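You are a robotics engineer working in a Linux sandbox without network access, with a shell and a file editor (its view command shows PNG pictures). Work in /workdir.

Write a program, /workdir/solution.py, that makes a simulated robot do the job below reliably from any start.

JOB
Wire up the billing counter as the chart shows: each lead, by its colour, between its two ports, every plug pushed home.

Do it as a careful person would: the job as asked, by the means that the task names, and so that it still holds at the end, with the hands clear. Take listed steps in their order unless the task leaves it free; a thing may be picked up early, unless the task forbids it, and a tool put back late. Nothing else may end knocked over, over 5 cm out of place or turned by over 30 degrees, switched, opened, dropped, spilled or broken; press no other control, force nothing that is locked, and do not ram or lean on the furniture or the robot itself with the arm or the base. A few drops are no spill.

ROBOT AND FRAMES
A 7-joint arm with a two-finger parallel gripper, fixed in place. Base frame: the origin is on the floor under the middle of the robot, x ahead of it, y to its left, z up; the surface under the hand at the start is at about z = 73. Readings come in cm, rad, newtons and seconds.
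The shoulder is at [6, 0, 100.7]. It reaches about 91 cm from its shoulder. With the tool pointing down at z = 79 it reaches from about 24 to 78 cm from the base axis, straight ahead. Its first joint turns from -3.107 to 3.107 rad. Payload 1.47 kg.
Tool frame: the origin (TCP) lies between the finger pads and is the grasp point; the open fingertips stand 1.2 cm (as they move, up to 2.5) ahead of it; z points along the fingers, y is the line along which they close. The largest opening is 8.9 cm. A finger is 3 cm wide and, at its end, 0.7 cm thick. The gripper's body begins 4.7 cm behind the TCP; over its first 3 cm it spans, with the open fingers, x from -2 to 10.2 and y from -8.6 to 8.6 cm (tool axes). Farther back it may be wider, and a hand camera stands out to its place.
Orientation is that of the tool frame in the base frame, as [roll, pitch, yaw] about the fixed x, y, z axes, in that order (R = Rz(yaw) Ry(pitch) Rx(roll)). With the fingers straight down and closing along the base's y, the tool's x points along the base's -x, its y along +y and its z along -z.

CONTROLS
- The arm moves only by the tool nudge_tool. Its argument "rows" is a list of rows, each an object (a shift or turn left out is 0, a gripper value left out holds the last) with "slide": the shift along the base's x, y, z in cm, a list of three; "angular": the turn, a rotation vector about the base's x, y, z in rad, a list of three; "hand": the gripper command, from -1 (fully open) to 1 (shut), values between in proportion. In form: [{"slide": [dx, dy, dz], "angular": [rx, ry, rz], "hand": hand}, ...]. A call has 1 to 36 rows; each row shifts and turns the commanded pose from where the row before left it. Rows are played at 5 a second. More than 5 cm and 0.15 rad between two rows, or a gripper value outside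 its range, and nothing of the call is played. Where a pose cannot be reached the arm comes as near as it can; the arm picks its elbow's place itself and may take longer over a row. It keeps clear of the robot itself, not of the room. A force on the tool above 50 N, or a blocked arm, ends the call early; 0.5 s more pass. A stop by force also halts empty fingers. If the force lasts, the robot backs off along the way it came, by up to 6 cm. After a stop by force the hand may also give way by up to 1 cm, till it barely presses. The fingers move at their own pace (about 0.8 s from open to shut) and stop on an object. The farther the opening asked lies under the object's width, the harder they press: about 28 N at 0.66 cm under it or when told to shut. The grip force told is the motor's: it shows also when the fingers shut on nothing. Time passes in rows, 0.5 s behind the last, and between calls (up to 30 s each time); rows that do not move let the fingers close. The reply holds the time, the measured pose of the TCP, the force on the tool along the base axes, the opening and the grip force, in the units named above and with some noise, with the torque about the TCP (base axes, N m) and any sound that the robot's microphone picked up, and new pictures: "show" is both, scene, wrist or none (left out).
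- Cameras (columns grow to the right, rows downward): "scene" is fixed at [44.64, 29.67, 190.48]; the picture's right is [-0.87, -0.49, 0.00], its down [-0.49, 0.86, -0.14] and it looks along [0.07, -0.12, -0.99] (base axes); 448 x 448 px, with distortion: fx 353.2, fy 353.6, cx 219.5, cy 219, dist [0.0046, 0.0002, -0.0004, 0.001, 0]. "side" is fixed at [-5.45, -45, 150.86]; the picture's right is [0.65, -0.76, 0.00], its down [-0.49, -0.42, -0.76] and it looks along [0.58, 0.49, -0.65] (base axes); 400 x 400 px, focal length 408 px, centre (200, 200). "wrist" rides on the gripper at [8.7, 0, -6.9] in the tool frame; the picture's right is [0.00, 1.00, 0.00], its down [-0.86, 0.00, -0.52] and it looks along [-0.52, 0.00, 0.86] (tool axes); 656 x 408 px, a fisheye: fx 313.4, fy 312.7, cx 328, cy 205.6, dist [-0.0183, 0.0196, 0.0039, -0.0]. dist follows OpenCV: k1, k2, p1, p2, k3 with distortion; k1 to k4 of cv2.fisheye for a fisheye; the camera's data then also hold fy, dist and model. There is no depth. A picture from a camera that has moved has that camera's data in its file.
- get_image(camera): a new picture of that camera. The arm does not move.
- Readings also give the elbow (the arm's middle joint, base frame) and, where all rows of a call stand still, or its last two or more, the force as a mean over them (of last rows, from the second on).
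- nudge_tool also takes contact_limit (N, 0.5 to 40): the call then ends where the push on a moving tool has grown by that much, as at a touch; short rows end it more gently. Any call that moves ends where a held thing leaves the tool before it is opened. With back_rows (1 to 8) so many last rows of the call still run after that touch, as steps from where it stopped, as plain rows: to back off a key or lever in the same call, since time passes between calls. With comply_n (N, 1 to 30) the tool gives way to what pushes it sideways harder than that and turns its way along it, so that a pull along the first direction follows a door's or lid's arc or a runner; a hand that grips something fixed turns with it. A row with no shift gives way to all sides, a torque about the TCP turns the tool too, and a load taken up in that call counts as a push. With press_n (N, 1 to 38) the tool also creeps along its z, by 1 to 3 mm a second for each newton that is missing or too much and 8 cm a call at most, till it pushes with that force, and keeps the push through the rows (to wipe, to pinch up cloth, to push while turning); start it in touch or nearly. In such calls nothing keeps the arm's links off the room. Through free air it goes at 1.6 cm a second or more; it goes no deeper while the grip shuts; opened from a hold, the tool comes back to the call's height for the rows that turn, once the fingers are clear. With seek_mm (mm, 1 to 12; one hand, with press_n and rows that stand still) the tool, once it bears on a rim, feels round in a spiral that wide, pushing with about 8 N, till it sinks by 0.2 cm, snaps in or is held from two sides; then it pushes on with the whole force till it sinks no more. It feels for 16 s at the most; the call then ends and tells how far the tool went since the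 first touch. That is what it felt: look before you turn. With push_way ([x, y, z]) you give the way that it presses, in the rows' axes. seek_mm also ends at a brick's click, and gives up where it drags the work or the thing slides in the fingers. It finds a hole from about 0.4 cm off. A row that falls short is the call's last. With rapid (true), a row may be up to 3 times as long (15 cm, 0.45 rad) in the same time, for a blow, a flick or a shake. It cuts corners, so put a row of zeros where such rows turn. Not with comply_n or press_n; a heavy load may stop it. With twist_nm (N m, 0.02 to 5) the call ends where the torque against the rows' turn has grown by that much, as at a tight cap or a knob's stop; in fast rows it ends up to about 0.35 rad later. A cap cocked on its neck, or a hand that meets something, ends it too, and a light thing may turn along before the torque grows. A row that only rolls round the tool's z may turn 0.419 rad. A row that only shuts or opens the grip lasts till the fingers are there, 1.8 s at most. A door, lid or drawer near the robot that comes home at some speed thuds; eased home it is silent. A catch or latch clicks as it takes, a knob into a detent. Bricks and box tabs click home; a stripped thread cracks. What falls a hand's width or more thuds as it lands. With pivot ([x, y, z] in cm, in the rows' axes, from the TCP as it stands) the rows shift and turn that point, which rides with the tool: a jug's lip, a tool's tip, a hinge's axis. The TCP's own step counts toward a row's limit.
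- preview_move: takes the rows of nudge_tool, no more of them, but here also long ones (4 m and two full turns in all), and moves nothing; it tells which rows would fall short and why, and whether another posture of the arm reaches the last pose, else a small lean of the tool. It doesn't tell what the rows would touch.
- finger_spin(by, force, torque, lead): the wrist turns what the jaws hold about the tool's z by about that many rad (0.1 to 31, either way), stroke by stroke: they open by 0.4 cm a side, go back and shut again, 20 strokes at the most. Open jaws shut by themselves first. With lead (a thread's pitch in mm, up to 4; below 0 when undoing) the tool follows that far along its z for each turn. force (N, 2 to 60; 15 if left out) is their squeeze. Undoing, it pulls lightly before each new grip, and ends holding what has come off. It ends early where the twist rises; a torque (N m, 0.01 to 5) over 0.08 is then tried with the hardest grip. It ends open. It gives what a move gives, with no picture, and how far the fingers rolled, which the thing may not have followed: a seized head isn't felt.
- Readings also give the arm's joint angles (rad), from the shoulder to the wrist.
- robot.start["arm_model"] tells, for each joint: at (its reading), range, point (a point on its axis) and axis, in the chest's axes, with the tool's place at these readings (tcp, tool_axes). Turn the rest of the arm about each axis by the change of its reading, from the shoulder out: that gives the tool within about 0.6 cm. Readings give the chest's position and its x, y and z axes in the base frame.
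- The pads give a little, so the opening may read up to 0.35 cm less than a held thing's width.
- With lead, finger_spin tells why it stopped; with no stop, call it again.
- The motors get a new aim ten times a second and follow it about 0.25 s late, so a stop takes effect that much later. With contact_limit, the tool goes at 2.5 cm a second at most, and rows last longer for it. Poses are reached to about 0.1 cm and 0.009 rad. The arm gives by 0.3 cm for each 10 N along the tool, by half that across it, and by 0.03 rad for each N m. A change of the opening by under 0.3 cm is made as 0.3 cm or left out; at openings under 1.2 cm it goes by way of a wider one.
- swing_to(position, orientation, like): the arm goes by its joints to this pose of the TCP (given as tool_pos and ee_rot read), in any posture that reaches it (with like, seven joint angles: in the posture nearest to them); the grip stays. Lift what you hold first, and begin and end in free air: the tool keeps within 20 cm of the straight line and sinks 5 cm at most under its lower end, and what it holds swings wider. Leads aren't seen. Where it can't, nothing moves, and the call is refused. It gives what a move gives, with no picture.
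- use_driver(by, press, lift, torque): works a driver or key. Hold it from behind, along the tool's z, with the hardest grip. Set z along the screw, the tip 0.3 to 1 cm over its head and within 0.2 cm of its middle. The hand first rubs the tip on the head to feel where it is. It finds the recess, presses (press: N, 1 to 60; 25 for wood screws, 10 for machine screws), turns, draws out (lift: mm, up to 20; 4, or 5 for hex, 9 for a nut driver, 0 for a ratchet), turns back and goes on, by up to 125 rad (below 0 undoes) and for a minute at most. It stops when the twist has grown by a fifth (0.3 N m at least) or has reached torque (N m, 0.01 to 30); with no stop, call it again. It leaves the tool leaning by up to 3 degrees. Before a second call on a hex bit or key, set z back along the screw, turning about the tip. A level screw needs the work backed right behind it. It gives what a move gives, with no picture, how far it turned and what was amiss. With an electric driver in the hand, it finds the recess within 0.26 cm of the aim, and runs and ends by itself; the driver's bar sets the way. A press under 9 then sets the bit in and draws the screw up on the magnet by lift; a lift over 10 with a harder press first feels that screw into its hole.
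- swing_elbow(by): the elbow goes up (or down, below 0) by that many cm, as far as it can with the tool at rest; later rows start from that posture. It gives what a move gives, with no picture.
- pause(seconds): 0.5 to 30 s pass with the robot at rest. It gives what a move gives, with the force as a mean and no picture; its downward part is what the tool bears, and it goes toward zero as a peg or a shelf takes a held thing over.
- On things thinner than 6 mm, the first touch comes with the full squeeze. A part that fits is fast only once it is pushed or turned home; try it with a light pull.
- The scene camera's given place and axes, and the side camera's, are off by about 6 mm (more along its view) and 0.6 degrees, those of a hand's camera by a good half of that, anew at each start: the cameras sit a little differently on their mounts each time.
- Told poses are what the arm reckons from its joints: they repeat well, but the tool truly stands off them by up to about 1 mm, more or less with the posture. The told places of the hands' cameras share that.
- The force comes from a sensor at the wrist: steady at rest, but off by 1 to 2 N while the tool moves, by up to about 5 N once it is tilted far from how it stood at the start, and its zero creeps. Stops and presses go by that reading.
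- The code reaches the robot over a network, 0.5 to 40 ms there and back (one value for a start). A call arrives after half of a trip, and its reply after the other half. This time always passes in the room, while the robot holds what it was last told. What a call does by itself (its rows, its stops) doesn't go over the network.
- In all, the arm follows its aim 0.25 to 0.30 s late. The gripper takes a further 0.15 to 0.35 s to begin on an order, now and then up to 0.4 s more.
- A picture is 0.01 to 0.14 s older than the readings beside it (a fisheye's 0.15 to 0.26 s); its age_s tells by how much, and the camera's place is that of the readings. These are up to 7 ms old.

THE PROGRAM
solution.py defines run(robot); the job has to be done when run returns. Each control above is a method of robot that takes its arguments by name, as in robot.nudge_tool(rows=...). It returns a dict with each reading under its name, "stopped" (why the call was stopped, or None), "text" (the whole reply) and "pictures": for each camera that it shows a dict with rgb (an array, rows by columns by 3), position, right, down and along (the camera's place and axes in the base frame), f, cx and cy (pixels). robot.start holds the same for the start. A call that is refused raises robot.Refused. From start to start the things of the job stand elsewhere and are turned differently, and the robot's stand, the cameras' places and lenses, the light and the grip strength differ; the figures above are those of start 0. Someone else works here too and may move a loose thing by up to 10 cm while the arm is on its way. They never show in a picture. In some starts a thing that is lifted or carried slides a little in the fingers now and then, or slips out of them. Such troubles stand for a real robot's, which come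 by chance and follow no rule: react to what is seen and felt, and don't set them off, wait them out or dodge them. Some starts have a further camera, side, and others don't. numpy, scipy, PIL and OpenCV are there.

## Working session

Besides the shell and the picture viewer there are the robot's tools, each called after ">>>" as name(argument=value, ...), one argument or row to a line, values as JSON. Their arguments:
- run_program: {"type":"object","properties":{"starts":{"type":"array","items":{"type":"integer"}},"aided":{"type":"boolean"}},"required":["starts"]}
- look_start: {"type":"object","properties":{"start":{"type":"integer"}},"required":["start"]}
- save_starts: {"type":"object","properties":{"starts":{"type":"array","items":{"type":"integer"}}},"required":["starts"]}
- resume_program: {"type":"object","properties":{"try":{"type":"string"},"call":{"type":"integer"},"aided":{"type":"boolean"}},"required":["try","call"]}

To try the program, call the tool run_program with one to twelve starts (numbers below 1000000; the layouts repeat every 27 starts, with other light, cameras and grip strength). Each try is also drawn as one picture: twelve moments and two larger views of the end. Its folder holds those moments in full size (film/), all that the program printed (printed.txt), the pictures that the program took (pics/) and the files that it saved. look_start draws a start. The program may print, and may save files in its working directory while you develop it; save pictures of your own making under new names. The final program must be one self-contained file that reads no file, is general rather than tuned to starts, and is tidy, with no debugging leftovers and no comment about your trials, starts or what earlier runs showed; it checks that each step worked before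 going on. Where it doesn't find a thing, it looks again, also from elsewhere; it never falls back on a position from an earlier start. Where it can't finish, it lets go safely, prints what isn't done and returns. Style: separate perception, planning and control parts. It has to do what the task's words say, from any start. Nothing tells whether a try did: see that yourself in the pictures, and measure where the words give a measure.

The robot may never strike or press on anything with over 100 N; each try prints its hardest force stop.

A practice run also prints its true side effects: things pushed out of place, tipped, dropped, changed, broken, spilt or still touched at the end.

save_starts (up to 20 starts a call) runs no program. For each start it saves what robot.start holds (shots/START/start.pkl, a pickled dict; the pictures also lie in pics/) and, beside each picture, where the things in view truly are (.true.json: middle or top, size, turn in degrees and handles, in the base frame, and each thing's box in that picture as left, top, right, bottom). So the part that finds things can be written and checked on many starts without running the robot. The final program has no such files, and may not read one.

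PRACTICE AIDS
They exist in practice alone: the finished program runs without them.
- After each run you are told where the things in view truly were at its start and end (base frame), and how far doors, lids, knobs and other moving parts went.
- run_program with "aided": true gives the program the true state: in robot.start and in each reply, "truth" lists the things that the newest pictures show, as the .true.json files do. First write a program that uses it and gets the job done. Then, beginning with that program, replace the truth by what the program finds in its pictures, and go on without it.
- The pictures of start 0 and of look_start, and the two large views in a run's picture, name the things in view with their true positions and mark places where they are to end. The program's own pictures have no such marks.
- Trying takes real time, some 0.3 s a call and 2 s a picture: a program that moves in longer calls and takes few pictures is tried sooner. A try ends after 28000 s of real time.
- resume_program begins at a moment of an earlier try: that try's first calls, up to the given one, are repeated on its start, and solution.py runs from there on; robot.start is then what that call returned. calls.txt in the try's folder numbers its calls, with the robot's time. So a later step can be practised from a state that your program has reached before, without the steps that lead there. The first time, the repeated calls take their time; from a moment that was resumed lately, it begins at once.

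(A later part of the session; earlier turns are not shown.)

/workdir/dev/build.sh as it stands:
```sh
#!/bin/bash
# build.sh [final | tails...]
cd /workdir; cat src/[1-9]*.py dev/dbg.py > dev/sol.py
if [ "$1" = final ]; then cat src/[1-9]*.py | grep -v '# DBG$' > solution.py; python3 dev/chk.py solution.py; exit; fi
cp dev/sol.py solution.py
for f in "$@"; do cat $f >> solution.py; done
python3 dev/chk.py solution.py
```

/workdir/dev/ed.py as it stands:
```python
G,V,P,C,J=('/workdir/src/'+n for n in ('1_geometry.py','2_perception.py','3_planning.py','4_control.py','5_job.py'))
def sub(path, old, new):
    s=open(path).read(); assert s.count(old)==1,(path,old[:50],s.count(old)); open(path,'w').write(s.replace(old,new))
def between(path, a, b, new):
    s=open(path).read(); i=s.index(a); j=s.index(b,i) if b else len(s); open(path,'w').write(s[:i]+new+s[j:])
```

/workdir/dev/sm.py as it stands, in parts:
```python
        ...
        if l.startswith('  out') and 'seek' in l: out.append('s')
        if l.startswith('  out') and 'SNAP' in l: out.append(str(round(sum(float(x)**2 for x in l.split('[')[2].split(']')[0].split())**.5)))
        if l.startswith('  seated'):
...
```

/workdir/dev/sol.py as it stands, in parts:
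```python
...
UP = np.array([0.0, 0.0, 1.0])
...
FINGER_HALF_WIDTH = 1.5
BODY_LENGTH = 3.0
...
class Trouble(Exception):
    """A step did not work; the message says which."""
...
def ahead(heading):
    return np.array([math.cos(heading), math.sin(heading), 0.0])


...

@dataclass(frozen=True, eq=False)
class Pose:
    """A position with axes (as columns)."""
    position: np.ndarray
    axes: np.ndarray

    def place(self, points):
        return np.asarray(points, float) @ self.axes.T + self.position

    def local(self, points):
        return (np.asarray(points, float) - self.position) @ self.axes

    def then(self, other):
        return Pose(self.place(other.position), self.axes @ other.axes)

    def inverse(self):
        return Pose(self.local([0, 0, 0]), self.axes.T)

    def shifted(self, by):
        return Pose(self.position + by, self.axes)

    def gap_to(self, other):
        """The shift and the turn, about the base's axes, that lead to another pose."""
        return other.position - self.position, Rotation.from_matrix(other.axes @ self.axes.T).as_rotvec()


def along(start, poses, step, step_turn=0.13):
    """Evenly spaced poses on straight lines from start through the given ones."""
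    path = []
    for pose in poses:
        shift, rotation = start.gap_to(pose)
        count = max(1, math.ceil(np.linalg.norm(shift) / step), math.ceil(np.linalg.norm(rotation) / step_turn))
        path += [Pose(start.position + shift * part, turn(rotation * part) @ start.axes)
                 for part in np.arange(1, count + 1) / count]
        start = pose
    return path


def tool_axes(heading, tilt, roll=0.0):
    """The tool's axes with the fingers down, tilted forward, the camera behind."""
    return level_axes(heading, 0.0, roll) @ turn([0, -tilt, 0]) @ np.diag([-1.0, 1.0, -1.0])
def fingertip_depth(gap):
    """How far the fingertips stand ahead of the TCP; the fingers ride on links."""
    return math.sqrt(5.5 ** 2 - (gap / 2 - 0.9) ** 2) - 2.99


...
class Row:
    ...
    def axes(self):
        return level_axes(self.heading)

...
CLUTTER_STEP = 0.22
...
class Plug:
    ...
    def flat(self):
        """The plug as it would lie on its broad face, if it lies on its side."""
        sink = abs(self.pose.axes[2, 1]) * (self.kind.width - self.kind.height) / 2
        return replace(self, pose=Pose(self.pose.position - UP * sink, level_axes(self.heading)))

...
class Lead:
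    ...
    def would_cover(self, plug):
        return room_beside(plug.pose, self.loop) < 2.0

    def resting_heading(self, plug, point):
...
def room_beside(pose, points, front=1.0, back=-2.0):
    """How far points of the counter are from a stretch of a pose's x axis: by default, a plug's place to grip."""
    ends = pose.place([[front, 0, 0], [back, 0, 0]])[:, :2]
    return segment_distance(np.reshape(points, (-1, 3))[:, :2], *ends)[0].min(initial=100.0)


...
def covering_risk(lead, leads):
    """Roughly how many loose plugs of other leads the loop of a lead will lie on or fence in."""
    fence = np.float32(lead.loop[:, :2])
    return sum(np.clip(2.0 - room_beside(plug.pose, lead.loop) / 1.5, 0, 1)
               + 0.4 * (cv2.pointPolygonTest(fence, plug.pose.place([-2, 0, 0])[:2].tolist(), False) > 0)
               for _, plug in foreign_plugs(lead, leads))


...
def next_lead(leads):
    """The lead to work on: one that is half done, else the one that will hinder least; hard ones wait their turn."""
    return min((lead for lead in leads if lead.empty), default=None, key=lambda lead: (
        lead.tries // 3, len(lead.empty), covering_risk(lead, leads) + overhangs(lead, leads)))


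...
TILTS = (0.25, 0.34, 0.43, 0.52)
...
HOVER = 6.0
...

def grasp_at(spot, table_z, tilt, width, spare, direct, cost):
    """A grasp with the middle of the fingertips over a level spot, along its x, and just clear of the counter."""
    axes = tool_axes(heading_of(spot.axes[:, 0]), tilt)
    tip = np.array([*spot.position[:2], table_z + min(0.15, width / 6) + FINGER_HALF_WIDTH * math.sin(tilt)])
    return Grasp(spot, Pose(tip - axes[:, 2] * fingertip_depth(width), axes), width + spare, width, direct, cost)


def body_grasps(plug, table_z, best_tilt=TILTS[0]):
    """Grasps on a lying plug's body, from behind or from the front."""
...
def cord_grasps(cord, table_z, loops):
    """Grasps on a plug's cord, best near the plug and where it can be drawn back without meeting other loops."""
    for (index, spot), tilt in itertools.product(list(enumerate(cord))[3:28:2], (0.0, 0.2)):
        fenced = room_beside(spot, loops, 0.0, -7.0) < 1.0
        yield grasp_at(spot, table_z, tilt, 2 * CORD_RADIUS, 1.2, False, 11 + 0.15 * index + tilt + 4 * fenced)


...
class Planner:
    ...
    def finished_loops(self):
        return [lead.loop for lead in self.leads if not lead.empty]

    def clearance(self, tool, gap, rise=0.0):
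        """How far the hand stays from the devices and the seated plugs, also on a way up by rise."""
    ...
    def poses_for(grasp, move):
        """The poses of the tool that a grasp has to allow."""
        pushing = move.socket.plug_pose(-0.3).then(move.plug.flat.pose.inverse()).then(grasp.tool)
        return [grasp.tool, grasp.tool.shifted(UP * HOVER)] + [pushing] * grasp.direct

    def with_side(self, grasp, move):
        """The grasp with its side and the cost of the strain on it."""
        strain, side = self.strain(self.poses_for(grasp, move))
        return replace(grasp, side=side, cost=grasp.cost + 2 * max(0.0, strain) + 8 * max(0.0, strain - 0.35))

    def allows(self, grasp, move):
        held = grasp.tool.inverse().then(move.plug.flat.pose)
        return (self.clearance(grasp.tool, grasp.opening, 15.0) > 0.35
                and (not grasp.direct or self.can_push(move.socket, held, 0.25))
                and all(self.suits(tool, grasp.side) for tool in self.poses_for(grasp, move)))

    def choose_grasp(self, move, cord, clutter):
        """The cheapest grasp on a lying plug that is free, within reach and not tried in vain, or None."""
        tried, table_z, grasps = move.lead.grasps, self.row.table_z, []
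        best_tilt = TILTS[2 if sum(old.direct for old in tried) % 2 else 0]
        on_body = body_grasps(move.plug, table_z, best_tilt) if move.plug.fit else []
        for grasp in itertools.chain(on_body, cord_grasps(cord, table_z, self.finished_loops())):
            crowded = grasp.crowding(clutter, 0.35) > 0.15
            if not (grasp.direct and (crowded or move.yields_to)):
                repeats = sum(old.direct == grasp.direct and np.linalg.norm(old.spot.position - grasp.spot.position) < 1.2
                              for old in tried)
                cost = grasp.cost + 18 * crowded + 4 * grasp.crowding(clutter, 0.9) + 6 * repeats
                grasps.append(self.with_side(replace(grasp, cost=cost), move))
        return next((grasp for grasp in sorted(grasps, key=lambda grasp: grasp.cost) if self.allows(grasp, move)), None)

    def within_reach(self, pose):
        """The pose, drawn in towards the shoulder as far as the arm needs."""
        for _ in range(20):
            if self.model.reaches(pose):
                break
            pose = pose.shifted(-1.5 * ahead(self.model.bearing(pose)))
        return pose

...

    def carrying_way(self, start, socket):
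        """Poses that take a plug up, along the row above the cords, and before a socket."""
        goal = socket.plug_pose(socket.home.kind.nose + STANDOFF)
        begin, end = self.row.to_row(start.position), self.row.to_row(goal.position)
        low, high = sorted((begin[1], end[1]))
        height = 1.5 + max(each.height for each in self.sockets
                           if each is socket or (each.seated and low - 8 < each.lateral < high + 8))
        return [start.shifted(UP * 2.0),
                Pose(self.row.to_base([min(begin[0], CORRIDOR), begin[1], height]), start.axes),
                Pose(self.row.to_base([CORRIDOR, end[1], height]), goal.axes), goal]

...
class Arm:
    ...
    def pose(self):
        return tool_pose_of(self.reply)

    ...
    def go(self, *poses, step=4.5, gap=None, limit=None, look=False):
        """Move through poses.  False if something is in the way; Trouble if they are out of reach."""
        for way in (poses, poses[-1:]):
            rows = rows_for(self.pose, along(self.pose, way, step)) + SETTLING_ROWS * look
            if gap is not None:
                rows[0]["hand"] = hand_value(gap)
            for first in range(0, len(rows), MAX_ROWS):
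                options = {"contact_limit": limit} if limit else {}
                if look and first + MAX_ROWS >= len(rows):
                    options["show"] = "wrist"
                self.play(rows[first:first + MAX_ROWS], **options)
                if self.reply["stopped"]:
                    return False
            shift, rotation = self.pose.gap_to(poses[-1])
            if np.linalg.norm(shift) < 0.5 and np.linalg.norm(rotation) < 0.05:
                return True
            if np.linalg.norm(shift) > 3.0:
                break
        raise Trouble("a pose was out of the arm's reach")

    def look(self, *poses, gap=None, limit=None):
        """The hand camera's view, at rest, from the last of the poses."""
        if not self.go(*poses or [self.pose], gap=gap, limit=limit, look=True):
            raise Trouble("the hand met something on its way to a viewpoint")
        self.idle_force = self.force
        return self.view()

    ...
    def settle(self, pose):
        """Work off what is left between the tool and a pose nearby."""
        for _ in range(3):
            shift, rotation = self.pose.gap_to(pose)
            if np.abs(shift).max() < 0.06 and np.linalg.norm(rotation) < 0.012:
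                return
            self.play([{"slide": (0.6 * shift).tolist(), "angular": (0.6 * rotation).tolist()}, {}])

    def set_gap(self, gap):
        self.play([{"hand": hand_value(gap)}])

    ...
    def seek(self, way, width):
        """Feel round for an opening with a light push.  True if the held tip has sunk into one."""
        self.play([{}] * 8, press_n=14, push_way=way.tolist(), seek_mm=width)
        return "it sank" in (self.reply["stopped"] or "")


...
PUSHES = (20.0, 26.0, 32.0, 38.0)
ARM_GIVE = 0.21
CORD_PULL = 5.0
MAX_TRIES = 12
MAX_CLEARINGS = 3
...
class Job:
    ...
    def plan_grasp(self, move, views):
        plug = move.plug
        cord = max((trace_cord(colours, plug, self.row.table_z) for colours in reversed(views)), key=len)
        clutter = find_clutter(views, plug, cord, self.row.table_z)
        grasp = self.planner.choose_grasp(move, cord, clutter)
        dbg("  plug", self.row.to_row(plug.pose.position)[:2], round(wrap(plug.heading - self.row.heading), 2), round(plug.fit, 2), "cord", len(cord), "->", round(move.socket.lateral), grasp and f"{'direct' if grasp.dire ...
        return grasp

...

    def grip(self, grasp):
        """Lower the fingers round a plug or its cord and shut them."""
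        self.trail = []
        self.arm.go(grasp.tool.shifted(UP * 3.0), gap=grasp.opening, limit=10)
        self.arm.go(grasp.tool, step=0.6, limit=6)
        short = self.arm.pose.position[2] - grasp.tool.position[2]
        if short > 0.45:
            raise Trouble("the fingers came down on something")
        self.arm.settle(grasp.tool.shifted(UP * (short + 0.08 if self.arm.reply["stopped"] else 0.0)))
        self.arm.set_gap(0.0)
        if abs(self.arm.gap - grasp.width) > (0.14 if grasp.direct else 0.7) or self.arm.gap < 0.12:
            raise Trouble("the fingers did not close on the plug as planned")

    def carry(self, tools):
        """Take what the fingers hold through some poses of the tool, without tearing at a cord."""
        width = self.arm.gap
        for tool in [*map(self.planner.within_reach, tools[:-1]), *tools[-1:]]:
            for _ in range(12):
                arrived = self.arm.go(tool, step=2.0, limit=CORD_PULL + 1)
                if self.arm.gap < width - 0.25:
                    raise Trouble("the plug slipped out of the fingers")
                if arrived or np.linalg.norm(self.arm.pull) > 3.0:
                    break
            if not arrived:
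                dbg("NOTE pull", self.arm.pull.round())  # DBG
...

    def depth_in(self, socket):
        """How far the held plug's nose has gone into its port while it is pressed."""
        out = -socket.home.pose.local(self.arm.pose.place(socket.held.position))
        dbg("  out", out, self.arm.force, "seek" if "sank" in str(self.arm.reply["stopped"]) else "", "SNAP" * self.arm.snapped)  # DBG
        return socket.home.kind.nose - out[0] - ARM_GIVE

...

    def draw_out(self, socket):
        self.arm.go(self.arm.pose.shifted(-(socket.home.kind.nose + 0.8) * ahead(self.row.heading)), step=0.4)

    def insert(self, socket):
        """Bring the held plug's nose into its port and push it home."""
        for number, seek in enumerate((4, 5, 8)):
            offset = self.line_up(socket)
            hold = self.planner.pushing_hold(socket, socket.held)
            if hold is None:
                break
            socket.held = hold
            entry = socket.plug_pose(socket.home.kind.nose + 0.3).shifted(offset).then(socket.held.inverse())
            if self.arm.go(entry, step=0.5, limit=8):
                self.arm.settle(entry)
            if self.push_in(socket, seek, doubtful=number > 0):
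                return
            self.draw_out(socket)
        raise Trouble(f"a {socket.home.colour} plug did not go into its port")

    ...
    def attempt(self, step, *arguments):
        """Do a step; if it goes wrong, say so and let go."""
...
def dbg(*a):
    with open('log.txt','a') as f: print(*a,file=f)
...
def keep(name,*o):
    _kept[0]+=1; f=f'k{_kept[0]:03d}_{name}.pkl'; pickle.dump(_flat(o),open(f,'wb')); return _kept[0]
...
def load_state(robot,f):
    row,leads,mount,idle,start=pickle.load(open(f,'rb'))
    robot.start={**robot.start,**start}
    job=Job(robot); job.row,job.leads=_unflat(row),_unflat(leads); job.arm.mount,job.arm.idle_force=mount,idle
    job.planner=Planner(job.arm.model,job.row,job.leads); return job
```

View /workdir/tmp/s.png

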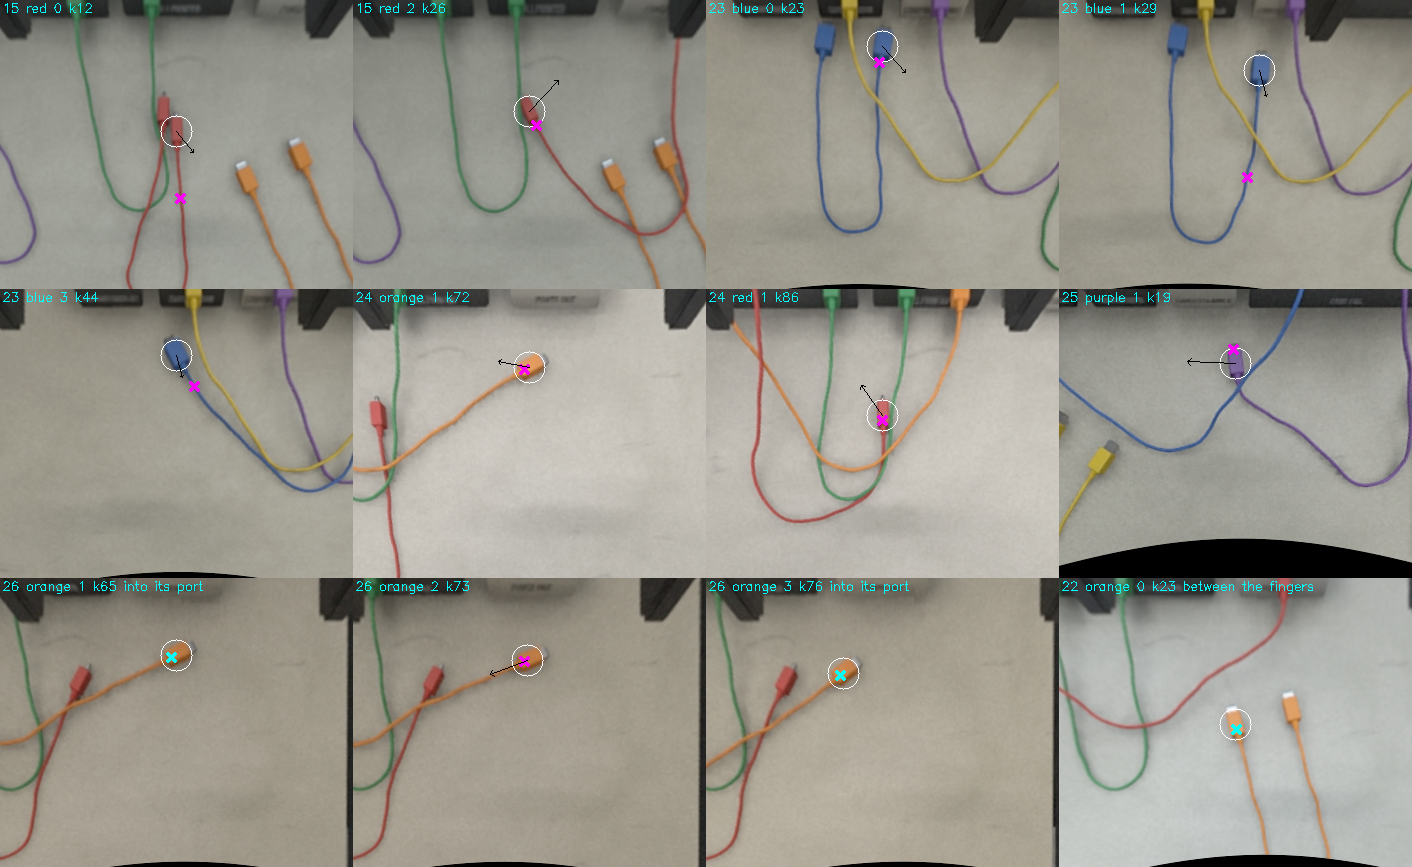

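```bash
cd /workdir; f(){ awk -v a="$2" '$0~a{on=1} on{print} on&&/^TROUBLE/{exit}' runs/$1/log.txt | sed -n '/^  held/,$p' | sed "s/  */ /g; s/contact_limit/L/; s/'push_way'[^]]*\],//; s/'pivot'[^]]*\]//; s/'comply_n': 2,//; s/ \[\"stopped.*//; s/ \['stopped.*//" | cut -c1-175; }; f 028_start22 "^socket orange 2 try 1"; echo; f 028_start26 "^socket orange 1 try 1" | grep -v "'L'"
```

```text
 held [0.06 0. ] drop 0.06 pitch 0.02 fit 0.80 port [ 0.01 -0.03] 0.77 k 28
 play 5 {'L': 8} t411.0 p[57.31 -3.31 85.61] q[-0.21 0.16 0.14 2.28 0. 0.46 3.07] F[-0.1 -0.4 -0.9] g1.8 
 play 2 {} t411.9 p[57.38 -3.2 85.74] q[-0.21 0.16 0.14 2.27 0. 0.46 3.07] F[-0.2 -0.2 -0.5] g1.8 
 play 8 {'press_n': 10.0,   } t414.1 p[57.89 -3.17 85.83] q[-0.15 0.18 0.09 2.23 -0.01 0.5 3.08] F[-10. -0.5 1.2] g1.8 
 out [ 0.69 -0.07 -0.05] [-10. -0.5 1.2] 
 play 8 {'press_n': 14,  'seek_mm': 4} t430.9 p[58.05 -3.46 86.53] q[ 0.31 0.19 -0.39 2.21 0.24 0.54 2.88] F[-9. 1.3 0.6] g1.8 
 out [ 0.53 0.12 -0.76] [-9. 1.3 0.6] 
 play 8 {'press_n': 20.0,   } t433.0 p[58.11 -3.34 86.6 ] q[ 0.34 0.19 -0.41 2.21 0.17 0.54 2.95] F[-21.9 0.4 3. ] g1.8 
 play 8 {'press_n': 26.0,   } t435.2 p[58.59 -3.34 87.15] q[ 0.34 0.18 -0.41 2.21 0.17 0.52 2.95] F[-21.3 -0.2 3.8] g1.8 
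 play 8 {'press_n': 32.0,   } t437.3 p[59.33 -3.35 87.89] q[ 0.34 0.19 -0.41 2.18 0.18 0.53 2.95] F[-31. 0.3 2.1] g1.8 
 play 8 {'press_n': 38.0,   } t439.5 p[59.35 -3.35 87.91] q[ 0.34 0.19 -0.41 2.18 0.17 0.54 2.95] F[-36.9 -0.5 1.8] g1.8 
 out [-0.82 0.11 -2.16] [-36.9 -0.5 1.8] 
 play 8 {'press_n': 1.0,   } t441.6 p[59.21 -3.22 88.09] q[ 0.36 0.16 -0.42 2.23 0.11 0.47 2.99] F[-1. 1.3 -6.3] g1.8 
 play 5 {} t443.2 p[57.63 -3.23 88.33] q[ 0.38 0.11 -0.44 2.3 0.06 0.44 3.03] F[ 0.2 -0.5 -0.9] g1.8 
 play 4 {'L': 10, 'show': 'wrist'} t445.8 p[54.94 -3.24 85.73] q[ 0.36 0.1 -0.43 2.35 0.13 0.45 2.97] F[-0.1 0.1 -0.3] g1.8 
 held [-0.01 -1.11] drop -2.06 pitch -0.40 fit 0.73 port [-0.03 -0.04] 0.84 k 29
TROUBLE the plug sits badly between the fingers

 held [0.08 0.05] drop 0.17 pitch 0.05 fit 0.75 port [0.02 0.01] 0.81 k 67
 play 2 {} t955.0 p[ 57.71 -27.53 79.41] q[ 0.13 0.64 -0.7 1.92 0.89 0.66 2. ] F[ 0.5 -0.8 -0.2] g1.8 
 play 8 {'press_n': 10.0,   } t957.2 p[ 58.11 -27.53 79.36] q[ 0.13 0.65 -0.7 1.89 0.87 0.68 2.04] F[-9.4 0.5 0.8] g1.8 
 out [ 0.87 -0.05 0.01] [-9.4 0.5 0.8] 
 play 8 {'press_n': 14,  'seek_mm': 4} t974.0 p[ 58.35 -27.57 79.46] q[ 0.12 0.67 -0.71 1.86 0.82 0.72 2.07] F[-12.8 11.3 0.6] g1.8 
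 out [ 0.72 -0.02 -0.05] [-12.8 11.3 0.6] 
 out [ 0.72 -0.02 -0.05] [-12.8 11.3 0.6] 
 play 8 {'press_n': 1.0,   } t976.1 p[ 58.21 -27.34 79.29] q[ 0.16 0.64 -0.7 1.93 0.88 0.59 2.06] F[-1.9 1.8 -2.8] g1.8 
 play 5 {} t977.7 p[ 56.51 -27.5 79.53] q[ 0.17 0.6 -0.71 2. 0.89 0.56 2.04] F[ 0.7 -0.6 0. ] g1.8 
 held [ 0. -0.01] drop 0.04 pitch 0.02 fit 0.78 port [0.02 0.01] 0.84 k 68
 play 2 {} t982.1 p[ 57.79 -27.62 79.42] q[ 0.11 0.64 -0.69 1.91 0.87 0.67 2.03] F[ 0.4 -0.7 -0.1] g1.8 
 play 2 {} t983.1 p[ 57.74 -27.49 79.4 ] q[ 0.12 0.63 -0.68 1.92 0.88 0.65 2.01] F[ 0.8 -0.7 0.2] g1.8 
 play 2 {} t984.1 p[ 57.73 -27.5 79.29] q[ 0.12 0.63 -0.68 1.92 0.88 0.64 2.01] F[ 0.6 -0.7 0.2] g1.8 
 play 8 {'press_n': 10.0,   } t986.3 p[ 58.08 -27.54 79.37] q[ 0.12 0.65 -0.69 1.89 0.86 0.67 2.05] F[-10.6 0. 1.3] g1.8 
 out [ 0.91 -0.04 0. ] [-10.6 0. 1.3] 
 play 8 {'press_n': 14,  'seek_mm': 5} t1003.1 p[ 58.22 -27.56 79.39] q[ 0.1 0.65 -0.68 1.89 0.85 0.67 2.04] F[-11.1 4. 4.6] g1.8 
 out [ 0.76 -0.03 -0.02] [-11.1 4. 4.6] 
 out [ 0.76 -0.03 -0.02] [-11.1 4. 4.6] 
 play 8 {'press_n': 1.0,   } t1005.3 p[ 58.2 -27.49 79.36] q[ 0.11 0.64 -0.68 1.91 0.86 0.64 2.04] F[-1.9 -0.2 0.4] g1.8 
 play 5 {} t1006.9 p[ 56.53 -27.49 79.25] q[ 0.12 0.6 -0.68 1.97 0.87 0.61 2.01] F[ 0.6 -0.5 0. ] g1.8 
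 held [-0.02 -0.03] drop 0.02 pitch 0.02 fit 0.74 port [ 0.01 -0. ] 0.83 k 69
 play 8 {'press_n': 10.0,   } t1012.5 p[ 58.08 -27.59 79.39] q[ 0.1 0.64 -0.68 1.89 0.85 0.67 2.05] F[-10.1 1.3 1.4] g1.8 
 out [ 0.9 0.02 -0.02] [-10.1 1.3 1.4] 
 play 8 {'press_n': 14,  'seek_mm': 8} t1029.3 p[ 58.16 -27.57 79.33] q[ 0.09 0.63 -0.65 1.9 0.86 0.65 2.02] F[-11.1 6.6 7.9] g1.8 
 out [0.78 0. 0.02] [-11.1 6.6 7.9] 
 out [0.78 0. 0.02] [-11.1 6.6 7.9] 
 play 8 {'press_n': 1.0,   } t1031.5 p[ 58.16 -27.46 79.32] q[ 0.11 0.63 -0.66 1.92 0.86 0.62 2.04] F[-0.5 0. -0.5] g1.8 
 play 5 {} t1033.1 p[ 56.48 -27.49 79.41] q[ 0.11 0.59 -0.67 1.98 0.86 0.59 2.01] F[ 0.7 -0.7 0. ] g1.8 
TROUBLE a orange plug did not go into its port
```

```bash
cd /workdir; cat > dev/st.py <<'E'
import glob,re,sys,numpy as np,collections
nose=dict(blue=.9,purple=.9,orange=.9,yellow=1.3,green=1.3,red=1.0)
R=collections.defaultdict(list)
for d in sorted(sum((glob.glob(f'/workdir/runs/{r}_start*') for r in sys.argv[1:]),[])):
    try: L=open(d+'/log.txt').read().split('\n')
    except: continue
    cur=None; A=[]
    for i,l in enumerate(L):
        if l.startswith('socket'): col=l.split()[1]; n=0
        if l.startswith('  held'): cur=dict(d=d[14:],col=col,ev=[],n=n,held=l); n+=1; A.append(cur)
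        if cur and l.startswith('  out'):
            o=np.array(l.split('[')[1].split(']')[0].split(),float); F=np.array(l.split('[')[2].split(']')[0].split(),float)
            p=L[i-1]; q=p.split('q[')[1].split(']')[0].split(); t='seek' if 'seek_mm' in p else p.split("press_n': ")[1][:2]
            cur['ev'].append((t,nose.get(col,0)-o[0]-.21,o[1:],F,'SNAP' in l,'seek' in l,float(q[6]),float(q[2]),p.split('p[')[1].split(']')[0].split()[2]))
    for a in A:
        e=a['ev']
        if not e: continue
        ok=any(x[4] for x in e); sk=any(x[0]=='seek' for x in e)
        if ok and not sk: R[a['col']].append(e[0][1])
        else: print(a['d'],a['col'][:3],a['n'],'z',e[0][8],'q6',e[0][6],'q2',e[0][7],' '.join(f"{x[0]}:{x[1]:.2f}"+(f"(y{x[2][0]:.2f} z{x[2][1]:.2f} Fz{x[3][2]:.0f}{' sank' if x[5] else ''})" if x[0]=='seek' else '') for k,x in enumerate(e) if k==0 or x[0]!=e[k-1][0]),'OK' if ok else 'FAIL')
for k,v in R.items(): print(k,len(v),np.round(np.percentile(v,[0,5,25,50,75,95,100]),2))
E
python3 dev/st.py 020 021 022 026 028
```

```text
Traceback (most recent call last):
  File "/workdir/dev/st.py", line 13, in <module>
    p=L[i-1]; q=p.split('q[')[1].split(']')[0].split(); t='seek' if 'seek_mm' in p else p.split("press_n': ")[1][:2]
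                ~~~~~~~~~~~~~^^^
IndexError: list index out of range
```

```bash
cd /workdir; sed -i "s/if cur and l.startswith('  out'):/if cur and l.startswith('  out') and 'press_n' in L[i-1]:/" dev/st.py; python3 dev/st.py 020 021 022 026 028
```

```text
020_start0 pur 0 z 79.46 q6 -2.33 q2 0.1 10:0.01 seek:0.18(y0.08 z-0.11 Fz-0 sank) 26:0.69 OK
020_start0 blu 0 z 79.28 q6 -2.16 q2 0.11 10:0.03 seek:0.27(y0.06 z-0.01 Fz0 sank) 26:0.71 OK
020_start0 blu 0 z 85.87 q6 -2.43 q2 -0.01 10:-0.46 seek:-0.24(y0.02 z-0.33 Fz3) FAIL
020_start0 blu 1 z 85.73 q6 -2.4 q2 0.02 10:-0.57 seek:-0.21(y-0.05 z-0.77 Fz0) FAIL
020_start0 blu 2 z 85.83 q6 -1.97 q2 -0.14 10:-0.23 seek:-0.03(y-0.02 z-0.03 Fz4) FAIL
020_start1 ora 0 z 79.5 q6 -2.89 q2 0.86 10:-0.02 seek:-0.02(y0.06 z-0.07 Fz-3) FAIL
020_start1 ora 1 z 79.55 q6 -2.89 q2 0.85 10:-0.01 seek:0.00(y0.08 z-0.02 Fz1) FAIL
020_start1 ora 2 z 79.57 q6 -2.89 q2 0.84 10:-0.02 seek:0.08(y-0.00 z-0.11 Fz-1) 32:0.69 OK
021_start10 blu 0 z 85.32 q6 2.95 q2 -1.24 10:0.35 38:0.87 FAIL
021_start10 blu 1 z 84.97 q6 2.88 q2 -1.17 10:0.55 seek:0.70(y-0.06 z0.07 Fz6) 32:1.27 OK
021_start12 pur 0 z 85.83 q6 -2.91 q2 -0.03 10:-0.01 seek:0.16(y0.01 z-0.06 Fz12) 26:0.69 OK
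021_start12 pur 0 z 79.44 q6 -2.36 q2 0.3 10:0.01 seek:0.11(y0.01 z-0.13 Fz1) 26:0.69 OK
021_start13 blu 0 z 79.3 q6 -1.7 q2 -2.06 10:-0.03 seek:0.28(y0.13 z-0.03 Fz-1 sank) 26:0.75 OK
021_start5 pur 0 z 79.41 q6 -2.54 q2 0.22 10:0.04 seek:0.24(y0.03 z-0.02 Fz-0) 20:0.67 OK
021_start5 blu 0 z 79.33 q6 -2.26 q2 0.27 10:0.06 seek:0.27(y0.07 z-0.08 Fz-5) 20:0.74 OK
021_start5 red 0 z 85.78 q6 2.94 q2 0.0 10:0.19 38:0.77 FAIL
021_start5 red 1 z 85.76 q6 2.94 q2 -0.01 10:0.34 seek:0.45(y0.06 z-0.08 Fz8) 32:0.95 OK
021_start6 ora 0 z 79.38 q6 2.07 q2 -0.64 10:-0.10 seek:0.18(y-0.09 z0.10 Fz-6) 32:0.76 OK
021_start6 blu 0 z 79.46 q6 -2.23 q2 0.1 10:0.04 seek:0.27(y-0.00 z0.08 Fz-6) 26:0.77 OK
022_start16 pur 0 z 85.81 q6 -2.95 q2 -0.11 10:0.05 seek:0.23(y0.03 z-0.02 Fz-2) 26:0.71 OK
022_start16 blu 0 z 79.4 q6 -1.54 q2 0.27 10:0.04 seek:0.24(y-0.04 z0.02 Fz-0 sank) 20:0.70 OK
022_start18 pur 0 z 79.34 q6 -2.52 q2 -0.01 10:0.01 seek:0.21(y-0.02 z-0.19 Fz-2) 26:0.69 OK
022_start18 yel 0 z 79. q6 -2.13 q2 0.55 10:-0.14 seek:0.77(y0.41 z0.14 Fz-0 sank) 20:1.16 OK
022_start18 blu 0 z 79.41 q6 -2.2 q2 -0.17 10:-0.15 seek:0.24(y0.12 z-0.23 Fz2) 38:1.95 FAIL
022_start18 ora 0 z 85.83 q6 2.94 q2 -0.69 10:0.00 seek:0.17(y0.09 z0.03 Fz5) 26:0.65 OK
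022_start18 ora 0 z 79.4 q6 -2.99 q2 0.8 10:0.04 seek:0.28(y-0.01 z-0.03 Fz7) 20:0.69 OK
022_start19 pur 0 z 79.37 q6 -2.32 q2 0.12 10:0.00 seek:0.21(y-0.06 z-0.10 Fz-0 sank) 20:0.70 OK
022_start19 gre 0 z 79.17 q6 1.95 q2 -0.3 10:-0.00 seek:0.54(y-0.07 z-0.14 Fz1) 38:1.54 OK
022_start19 ora 0 z 85.76 q6 -3.01 q2 -0.26 10:-0.06 seek:0.09(y0.05 z-0.37 Fz5) 26:0.76 OK
022_start19 blu 0 z 79.38 q6 -1.99 q2 0.3 10:0.01 seek:0.25(y0.04 z-0.23 Fz1 sank) 26:0.66 OK
022_start19 blu 0 z 85.66 q6 -2.66 q2 0.03 10:-0.61 FAIL
022_start19 blu 1 z 85.58 q6 -2.67 q2 0.04 10:0.02 seek:0.47(y-0.13 z0.20 Fz-5) 32:1.20 OK
022_start19 ora 0 z 79.43 q6 1.85 q2 1.99 10:-0.06 seek:0.18(y-0.10 z-0.14 Fz-0 sank) 20:0.56 OK
022_start2 pur 0 z 79.36 q6 -2.33 q2 0.24 10:0.03 seek:0.02(y0.06 z-0.01 Fz4) FAIL
022_start2 pur 1 z 79.39 q6 -2.32 q2 0.27 10:0.01 seek:0.05(y-0.00 z-0.07 Fz11) FAIL
022_start2 pur 2 z 79.42 q6 -2.3 q2 0.29 10:0.00 seek:0.20(y0.04 z-0.21 Fz0 sank) 26:0.68 OK
022_start2 blu 0 z 79.33 q6 -2.23 q2 -0.01 10:0.04 seek:0.23(y0.04 z-0.05 Fz-11) 20:0.72 OK
022_start2 blu 0 z 85.85 q6 -2.78 q2 -0.11 10:0.01 seek:0.17(y0.06 z-0.01 Fz0) 20:0.67 OK
022_start2 ora 0 z 79.36 q6 2.54 q2 0.06 10:-0.14 seek:0.03(y-0.01 z-0.04 Fz1) FAIL
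022_start2 ora 1 z 79.36 q6 2.52 q2 0.01 10:-0.08 seek:0.05(y-0.06 z-0.05 Fz2) FAIL
022_start2 ora 2 z 79.35 q6 2.48 q2 -0.03 10:-0.11 seek:0.07(y0.03 z-0.06 Fz0) 20:0.53 OK
022_start2 ora 0 z 85.81 q6 -2.95 q2 0.03 10:-0.94 FAIL
022_start2 ora 1 z 85.81 q6 -2.93 q2 0.06 10:0.02 seek:0.50(y-0.07 z-0.06 Fz3) 20:0.90 OK
022_start7 red 0 z 85.83 q6 3.06 q2 0.0 10:0.30 38:0.68 FAIL
022_start7 red 1 z 85.91 q6 3.0 q2 -0.12 10:0.37 seek:0.37(y-0.02 z-0.08 Fz7) 38:0.70 FAIL
022_start7 red 2 z 85.68 q6 2.88 q2 -0.26 10:0.45 seek:0.53(y-0.02 z-0.01 Fz-1) 32:1.07 OK
022_start7 ora 0 z 79.42 q6 2.24 q2 -0.62 10:-0.05 seek:-0.02(y0.01 z-0.02 Fz7) FAIL
022_start7 ora 1 z 79.39 q6 2.24 q2 -0.59 10:-0.04 seek:0.15(y-0.02 z-0.15 Fz3) 26:0.66 OK
022_start8 ora 0 z 79.45 q6 1.87 q2 1.79 10:-0.06 seek:0.04(y-0.12 z-0.03 Fz0 sank) 32:0.62 OK
026_start15 ora 0 z 79.41 q6 -3.03 q2 0.93 10:-0.04 seek:0.10(y-0.07 z0.09 Fz1) 26:0.61 OK
026_start16 pur 0 z 85.8 q6 -2.96 q2 -0.11 10:0.02 seek:0.21(y0.07 z0.01 Fz8) 26:0.70 OK
026_start16 pur 0 z 79.35 q6 -2.3 q2 0.1 10:-0.01 seek:0.20(y0.01 z-0.06 Fz0) 20:0.66 OK
026_start16 blu 0 z 79.3 q6 -2.04 q2 0.18 10:0.02 seek:0.27(y0.02 z-0.02 Fz-2) 20:0.68 OK
026_start17 ora 0 z 79.29 q6 -2.67 q2 -1.76 10:-0.11 seek:0.28(y-0.06 z-0.11 Fz-1 sank) OK
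028_start15 ora 0 z 79.56 q6 -3.05 q2 0.89 10:0.04 seek:0.18(y0.05 z0.00 Fz-7) 26:0.72 OK
028_start22 red 0 z 79.25 q6 2.22 q2 -0.08 10:0.02 seek:0.32(y-0.11 z-0.23 Fz-1) 20:0.61 OK
028_start22 ora 0 z 85.83 q6 3.08 q2 0.09 10:0.00 seek:0.16(y0.12 z-0.76 Fz1) 38:1.51 FAIL
028_start22 ora 0 z 85.7 q6 3.07 q2 0.18 10:-0.16 seek:0.37(y0.16 z-0.45 Fz1) 38:2.22 FAIL
028_start22 ora 0 z 85.92 q6 2.59 q2 -1.12 10:0.12 38:0.96 FAIL
028_start22 ora 1 z 85.85 q6 2.53 q2 -1.09 10:0.48 seek:0.65(y0.03 z-0.10 Fz-3) 26:1.11 OK
028_start22 ora 0 z 79.28 q6 2.23 q2 -0.32 10:-0.35 FAIL
028_start22 ora 1 z 79.19 q6 2.22 q2 -0.33 10:0.02 seek:0.48(y-0.18 z0.05 Fz-4) 20:0.94 OK
028_start22 blu 0 z 79.11 q6 -2.23 q2 0.07 10:-0.15 seek:0.55(y0.07 z-0.12 Fz-0 sank) 20:0.74 OK
028_start23 ora 0 z 79.35 q6 -2.93 q2 0.93 10:0.05 seek:0.30(y-0.14 z-0.06 Fz-0 sank) 20:0.67 OK
028_start24 pur 0 z 85.79 q6 3.0 q2 -0.08 10:-0.03 seek:0.17(y0.03 z-0.03 Fz0) 20:0.64 OK
028_start24 ora 0 z 85.82 q6 2.71 q2 -0.35 10:-0.03 seek:0.11(y0.03 z-0.01 Fz4) 26:0.65 OK
028_start24 ora 0 z 79.42 q6 2.15 q2 -0.52 10:-0.04 seek:0.13(y0.02 z-0.08 Fz1) 20:0.63 OK
028_start25 blu 0 z 79.33 q6 -2.08 q2 0.27 10:0.01 seek:0.18(y-0.00 z-0.04 Fz0) 26:0.70 OK
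028_start25 pur 0 z 79.15 q6 -2.03 q2 -1.97 10:-0.08 seek:-0.01(y-0.00 z-0.22 Fz-0 sank) 38:1.29 OK
028_start25 ora 0 z 85.74 q6 2.92 q2 0.42 10:0.05 seek:0.56(y-0.01 z-0.06 Fz-1 sank) OK
028_start25 ora 0 z 79.33 q6 2.15 q2 -0.21 10:0.06 seek:0.20(y-0.02 z0.01 Fz-3) 20:0.60 OK
028_start25 red 0 z 85.96 q6 2.78 q2 0.3 10:-0.08 seek:0.23(y-0.11 z-0.15 Fz-6) 20:0.45 OK
028_start26 pur 0 z 79.39 q6 -2.48 q2 0.16 10:-0.01 seek:0.11(y-0.04 z-0.05 Fz-0) 26:0.66 OK
028_start26 pur 0 z 85.64 q6 -2.48 q2 -1.85 10:-0.08 seek:0.06(y-0.09 z0.05 Fz-1) FAIL
028_start26 pur 1 z 85.69 q6 -2.46 q2 -1.83 10:-0.06 seek:0.07(y-0.03 z0.02 Fz4) 26:0.54 OK
028_start26 ora 0 z 79.36 q6 2.04 q2 -0.7 10:-0.18 seek:-0.03(y-0.02 z-0.05 Fz1) FAIL
028_start26 ora 1 z 79.37 q6 2.05 q2 -0.69 10:-0.22 seek:-0.07(y-0.03 z-0.02 Fz5) FAIL
028_start26 ora 2 z 79.39 q6 2.05 q2 -0.68 10:-0.21 seek:-0.09(y0.00 z0.02 Fz8) FAIL
028_start26 ora 0 z 79.44 q6 1.84 q2 -0.36 10:-0.19 seek:-0.04(y-0.06 z-0.05 Fz-2) FAIL
028_start26 ora 1 z 79.52 q6 1.82 q2 -0.35 10:-0.17 seek:0.00(y0.03 z-0.23 Fz2) FAIL
028_start26 ora 2 z 79.6 q6 1.84 q2 -0.36 10:-0.14 seek:0.03(y-0.00 z-0.37 Fz9) FAIL
028_start26 red 0 z 85.54 q6 2.86 q2 -0.2 10:-0.19 seek:0.22(y-0.03 z-0.17 Fz-4) 32:0.71 OK
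purple 46 [0.06 0.07 0.14 0.21 0.27 0.36 0.38]
yellow 56 [0.36 0.4  0.48 0.53 0.67 0.78 0.89]
green 59 [0.21 0.42 0.51 0.57 0.63 0.71 0.78]
red 55 [0.09 0.13 0.21 0.27 0.36 0.48 0.7 ]
orange 39 [0.07 0.09 0.12 0.17 0.24 0.31 0.35]
blue 44 [0.07 0.08 0.12 0.16 0.23 0.3  0.37]
```

```bash
cd /workdir/dev; python3 - <<'E'
from ed import *
# ---- entries
between(P,'@dataclass(frozen=True, eq=False)\nclass Grasp','def grasp_at','''@dataclass(frozen=True, eq=False)
class Entry:
    """A level spot where the fingers come down, and how wide they are open then."""
    spot: Pose
    opening: float

    def crowding(self, clutter, margin):
        """How much of the clutter, in square cm as seen from above, lies between the fingers or within a margin."""
        reach = FINGER_HALF_WIDTH + 0.15
        return area_within(clutter, self.spot, -reach, reach, self.opening / 2 + margin)


@dataclass(frozen=True, eq=False)
class Grasp:
    """Where and how wide to grip.  Only a direct grasp is fit to push the plug into its port.

    With a detour, the fingers come down elsewhere, open, and slide to the plug, pushing cords out of their way.
    """
    spot: Pose
    tool: Pose
    opening: float
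    width: float
    direct: bool
    cost: float
    side: int = 0
    detour: Entry = None

    @property
    def on_cord(self):
        return self.width < 1.0

    @property
    def entry(self):
        return self.detour or Entry(self.spot, self.opening)

    @property
    def entry_tool(self):
        return self.tool.shifted((self.entry.spot.position - self.spot.position) * [1, 1, 0])

    def shifted(self, by):
        return replace(self, spot=self.spot.shifted(by), tool=self.tool.shifted(by))


def area_within(clutter, spot, back, front, half_width):
    """How much of the clutter, in square cm as seen from above, lies in a rectangle along a level spot's x."""
    local = spot.local(clutter)
    inside = (local[:, 0] > back) & (local[:, 0] < front) & (np.abs(local[:, 1]) < half_width)
    return len(np.unique(clutter[inside, :2].round(2), axis=0)) * CLUTTER_STEP ** 2


def detours(plug, cord, clutter):
    """Free entries before and behind a plug from which the fingers won't trap a cord against it, with their costs."""
    level = plug.flat.pose
    places = [(level.place([forward, 0, 0]), opening) for forward, opening in
              ((1.2, plug.kind.width + 0.9), (2.2, plug.kind.width + 0.9), (3.2, 2.2), (3.5 + plug.kind.nose, 0.0))]
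    for place, opening in places + [(spot.position, 1.2) for spot in cord[2:8:2]]:
        entry, (forward, across, _) = Entry(Pose(place, level.axes), opening), level.local(place)
        lane = (1.0, forward + FINGER_HALF_WIDTH) if forward > 0 else (forward, 2.5)
        if abs(across) < 0.8 and max(entry.crowding(clutter, 0.35), area_within(clutter, level, *lane, 0.5)) < 0.15:
            yield entry, 1.5 + 0.3 * abs(forward) + 2 * entry.crowding(clutter, 0.9)


''')
between(P,'    def choose_grasp','    def within_reach','''    def grasp_options(self, move, cord, clutter):
        """The grasps on a lying plug and its cord, each with the cost of the clutter that it has to deal with."""
        table_z, failures = self.row.table_z, sum(old.direct for old in move.lead.grasps)
        on_body = body_grasps(move.plug, table_z, TILTS[2 if failures % 2 else 0]) if move.plug.fit else []
        ways_in = list(detours(move.plug, cord, clutter))
        for grasp in itertools.chain(on_body, cord_grasps(cord, table_z, self.finished_loops())):
            crowded, nearby = grasp.entry.crowding(clutter, 0.35) > 0.15, grasp.entry.crowding(clutter, 0.9)
            if not (grasp.direct and crowded):
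                yield replace(grasp, cost=grasp.cost + 18 * crowded + 4 * nearby)
            if grasp.direct and nearby > 0.15:
                yield from (replace(grasp, detour=entry, cost=grasp.cost + cost + 0.5 * nearby) for entry, cost in ways_in)

    def choose_grasp(self, move, cord, clutter):
        """The cheapest grasp for a move that is within reach and has not been tried in vain, or None."""
        grasps = []
        for grasp in self.grasp_options(move, cord, clutter):
            repeats = sum(old.direct == grasp.direct and np.linalg.norm(old.spot.position - grasp.spot.position) < 1.2
                          for old in move.lead.grasps)
            if not (grasp.direct and move.yields_to):
                grasps.append(self.with_side(replace(grasp, cost=grasp.cost + 6 * repeats), move))
        return next((grasp for grasp in sorted(grasps, key=lambda grasp: grasp.cost) if self.allows(grasp, move)), None)

''')
sub(P,'''        return (self.clearance(grasp.tool, grasp.opening, 15.0) > 0.35
''','''        return (all(self.clearance(tool, grasp.opening, 15.0) > 0.35 for tool in (grasp.tool, grasp.entry_tool))
''')
sub(P,"return [grasp.tool, grasp.tool.shifted(UP * HOVER)] + [pushing] * grasp.direct","return [grasp.tool, grasp.entry_tool.shifted(UP * HOVER)] + [pushing] * grasp.direct")
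sub(P,'''        return room_beside(plug.pose, self.loop) < 2.0
''','''        """Whether the lead, once it is plugged in, will keep the fingers from a plug."""
        homes = [socket.home.pose.position for socket in self.empty]
        return room_beside(plug.pose, self.loop) < 2.0 or room_beside(plug.pose, homes) < 4.5
''')
sub(P,'''    return sum(np.clip(2.0 - room_beside(plug.pose, lead.loop) / 1.5, 0, 1)
''','''    return sum(max(lead.would_cover(plug), np.clip(2.5 - room_beside(plug.pose, lead.loop), 0, 1))
''')
# ---- job: grip
between(J,'    def grip','    def carry','''    def grip(self, grasp):
        """Lower the fingers round a plug or its cord and shut them."""
        self.trail = []
        entry = grasp.entry_tool.shifted(UP * max(0.0, fingertip_depth(grasp.entry.opening) - fingertip_depth(grasp.width)))
        if grasp.detour:
            self.arm.go(Pose(np.array([*entry.position[:2], self.arm.pose.position[2]]), entry.axes),
                        gap=grasp.entry.opening, limit=CORD_PULL)
        self.arm.go(entry.shifted(UP * 3.0), gap=grasp.entry.opening, limit=10)
        self.arm.go(entry, step=0.6, limit=6)
        short = self.arm.pose.position[2] - entry.position[2]
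        if short > 0.45:
            raise Trouble("the fingers came down on something")
        tool = grasp.tool.shifted(UP * (short + 0.08 if self.arm.reply["stopped"] else 0.0))
        if grasp.detour:
            self.arm.set_gap(grasp.opening)
            if not self.arm.go(tool.shifted(UP * 0.05), step=0.5, limit=CORD_PULL):
                raise Trouble("the fingers could not slide to the plug")
            keep("slid", self.arm.look())  # DBG
        self.arm.settle(tool)
        self.arm.set_gap(0.0)
        if abs(self.arm.gap - grasp.width) > (0.14 if grasp.direct else 0.7) or self.arm.gap < 0.12:
            raise Trouble("the fingers did not close on the plug as planned")

''')
sub(J,'''tilt {math.acos(-grasp.tool.axes[2, 2]):.2f}"''','''tilt {math.acos(-grasp.tool.axes[2, 2]):.2f}" + (f" DETOUR{plug.pose.local(grasp.entry.spot.position)[0]:.1f}" if grasp.detour else "")''')
# ---- push policy
sub(J,"ARM_GIVE = 0.21\n","ARM_GIVE = 0.21\nCATCH_OUT = 0.72\n")
between(J,'    def depth_in','    def draw_out','''    def offset_from_home(self, socket):
        """How far the held plug stands out of its port while it is pressed, and how far off the port's axis."""
        local = socket.home.pose.local(self.arm.pose.place(socket.held.position))
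        dbg("  out", -local, self.arm.force, "seek" if "sank" in str(self.arm.reply["stopped"]) else "", "SNAP" * self.arm.snapped)  # DBG
        return ARM_GIVE - local[0], math.hypot(*local[1:])

    def push_in(self, socket, seek, doubtful):
        """From just before the port, find its mouth and push harder and harder.  True if the plug snaps home.

        In the mouth, a light push brings a plug up to its catch, which leaves it out by CATCH_OUT.
        """
        forward, nose = ahead(self.row.heading), socket.home.kind.nose
        press = partial(self.arm.press, forward, axes=socket.home.pose.then(socket.held.inverse()).axes,
                        tip=socket.held.place([BODY_LENGTH / 2 + nose, 0, 0]))
        home, out = press(10.0), self.offset_from_home(socket)[0]
        if out > nose + 0.3 and not doubtful:
            socket.held = socket.held.shifted((out - nose) * socket.held.axes[:, 0])
        elif not home:
            sank = (doubtful or out > CATCH_OUT + 0.35) and self.arm.seek(forward, seek)
            home = self.arm.snapped
            for force in PUSHES:
                out, astray = self.offset_from_home(socket)
                if home or astray > 0.55 or (out > CATCH_OUT + 0.45 and not sank):
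                    break
                home = press(force)
        self.offset_from_home(socket)  # DBG
        press(1.0)
        return home

''')
sub(J,"for number, seek in enumerate((4, 5, 8)):","for number, seek in enumerate((4, 4, 7)):")
E
cd ..; sed -i "s/if l.startswith('  out') and 'SNAP' in l:/if l.startswith('  out') and 'SNAP' in l and not out[-1].isdigit():/; s/        if l.startswith('  held'):/        if \"'contact_limit'\" not in l and l.startswith('  plug'): det='DETOUR' in l\n        if l.startswith('  held') and det: out.append('^'); det=False\n        if l.startswith('  held'):/" dev/sm.py
grep "^socket yellow" runs/028_start21/log.txt | head -3; grep "^socket yellow" runs/028_start24/log.txt | head -4
cat > dev/tail_x.py <<'E'

def run(robot):
    job=load_state(robot,STATE)
    lead=next_lead(job.leads)
    while lead.empty and lead.tries<4:
        lead.tries+=1; dbg("socket", lead.colour, len(lead.empty), "try", lead.tries, job.arm.reply["time_s"])
        job.attempt(job.connect,lead)
E
cat > dev/rs.sh <<'E'
#!/bin/bash
# rs.sh RUN_start time [tail]: build with the tail and the state at that time; prints the call number
cd /workdir; echo "STATE='/workdir/runs/$1/s$2.pkl'" > dev/tail_s.py; bash dev/build.sh dev/tail_s.py ${3:-dev/tail_x.py}; grep " $2 s" runs/$1/calls.txt
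E
```

```text
socket yellow 2 try 1 826.0
socket yellow 1 try 1 890.3
socket yellow 1 try 2 951.2
socket yellow 2 try 1 429.8
socket yellow 2 try 2 478.5
socket yellow 2 try 3 526.7
socket yellow 2 try 4 1228.1
```

```bash
cd /workdir; bash dev/rs.sh 028_start21 890.3; grep " 478.5 s" runs/028_start24/calls.txt
```

```text
340 890.3 s nudge_tool
168 478.5 s nudge_tool
```

>>> resume_program(
  try="028_start21",
  call=340,
)

```text
start 21: the program ran to its end; ended at 1055 s after 63 calls; force stops 0; side effects: none; picture: runs/029_start21/film.png
truly, at the start (base frame, cm): yellow lead middle [38.1, 50.1, 73.3]; yellow plug middle [51.3, 55.6, 73.7], turned -82.0 degrees; yellow plug middle [52.3, 48.4, 73.7], turned -82.0 degrees; blue lead middle [33.0, 38.7, 73.3]; blue plug middle [46.3, 43.2, 73.6], turned -86.0 degrees; blue plug middle [46.8, 36.0, 73.6], turned -86.0 degrees; purple lead middle [33.1, 26.0, 73.3]; purple plug middle [46.4, 21.2, 73.6], turned -125.0 degrees; purple plug middle [42.3, 15.3, 73.6], turned -125.0 degrees; green lead middle [32.5, 2.6, 73.3]; green plug middle [45.5, 8.3, 73.7], turned -81.0 degrees; green plug middle [46.7, 1.2, 73.7], turned -81.0 degrees; red lead middle [31.8, -16.2, 73.3]; red plug middle [42.0, -6.6, 73.7], turned -62.0 degrees; red plug middle [45.5, -12.9, 73.7], turned -62.0 degrees; orange lead middle [30.5, -29.6, 73.3]
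truly, at the end (base frame, cm): yellow lead middle [43.3, 31.8, 76.6]; yellow plug middle [55.1, 44.5, 77.0], turned -90.0 degrees; yellow plug middle [55.1, 20.2, 83.4], turned -91.0 degrees; blue lead middle [44.3, 38.8, 76.6]; blue plug middle [54.9, 54.4, 77.0], turned -86.0 degrees; blue plug middle [54.9, 24.4, 83.3], turned -90.0 degrees; purple lead middle [42.6, 24.1, 76.7]; purple plug middle [54.9, 34.5, 77.0], turned -89.0 degrees; purple plug middle [54.9, 16.0, 83.4], turned -90.0 degrees; green lead middle [41.6, -2.6, 74.6]; green plug middle [55.1, 1.8, 77.0], turned -90.0 degrees; green plug middle [55.1, -6.5, 77.0], turned -90.0 degrees; red lead middle [45.1, -7.8, 76.6]; red plug middle [55.0, 7.6, 83.4], turned -90.0 degrees; red plug middle [54.9, -24.5, 76.9], turned -91.0 degrees; orange lead middle [43.2, 0.2, 76.9]
Setback: the lead caught on something.
```

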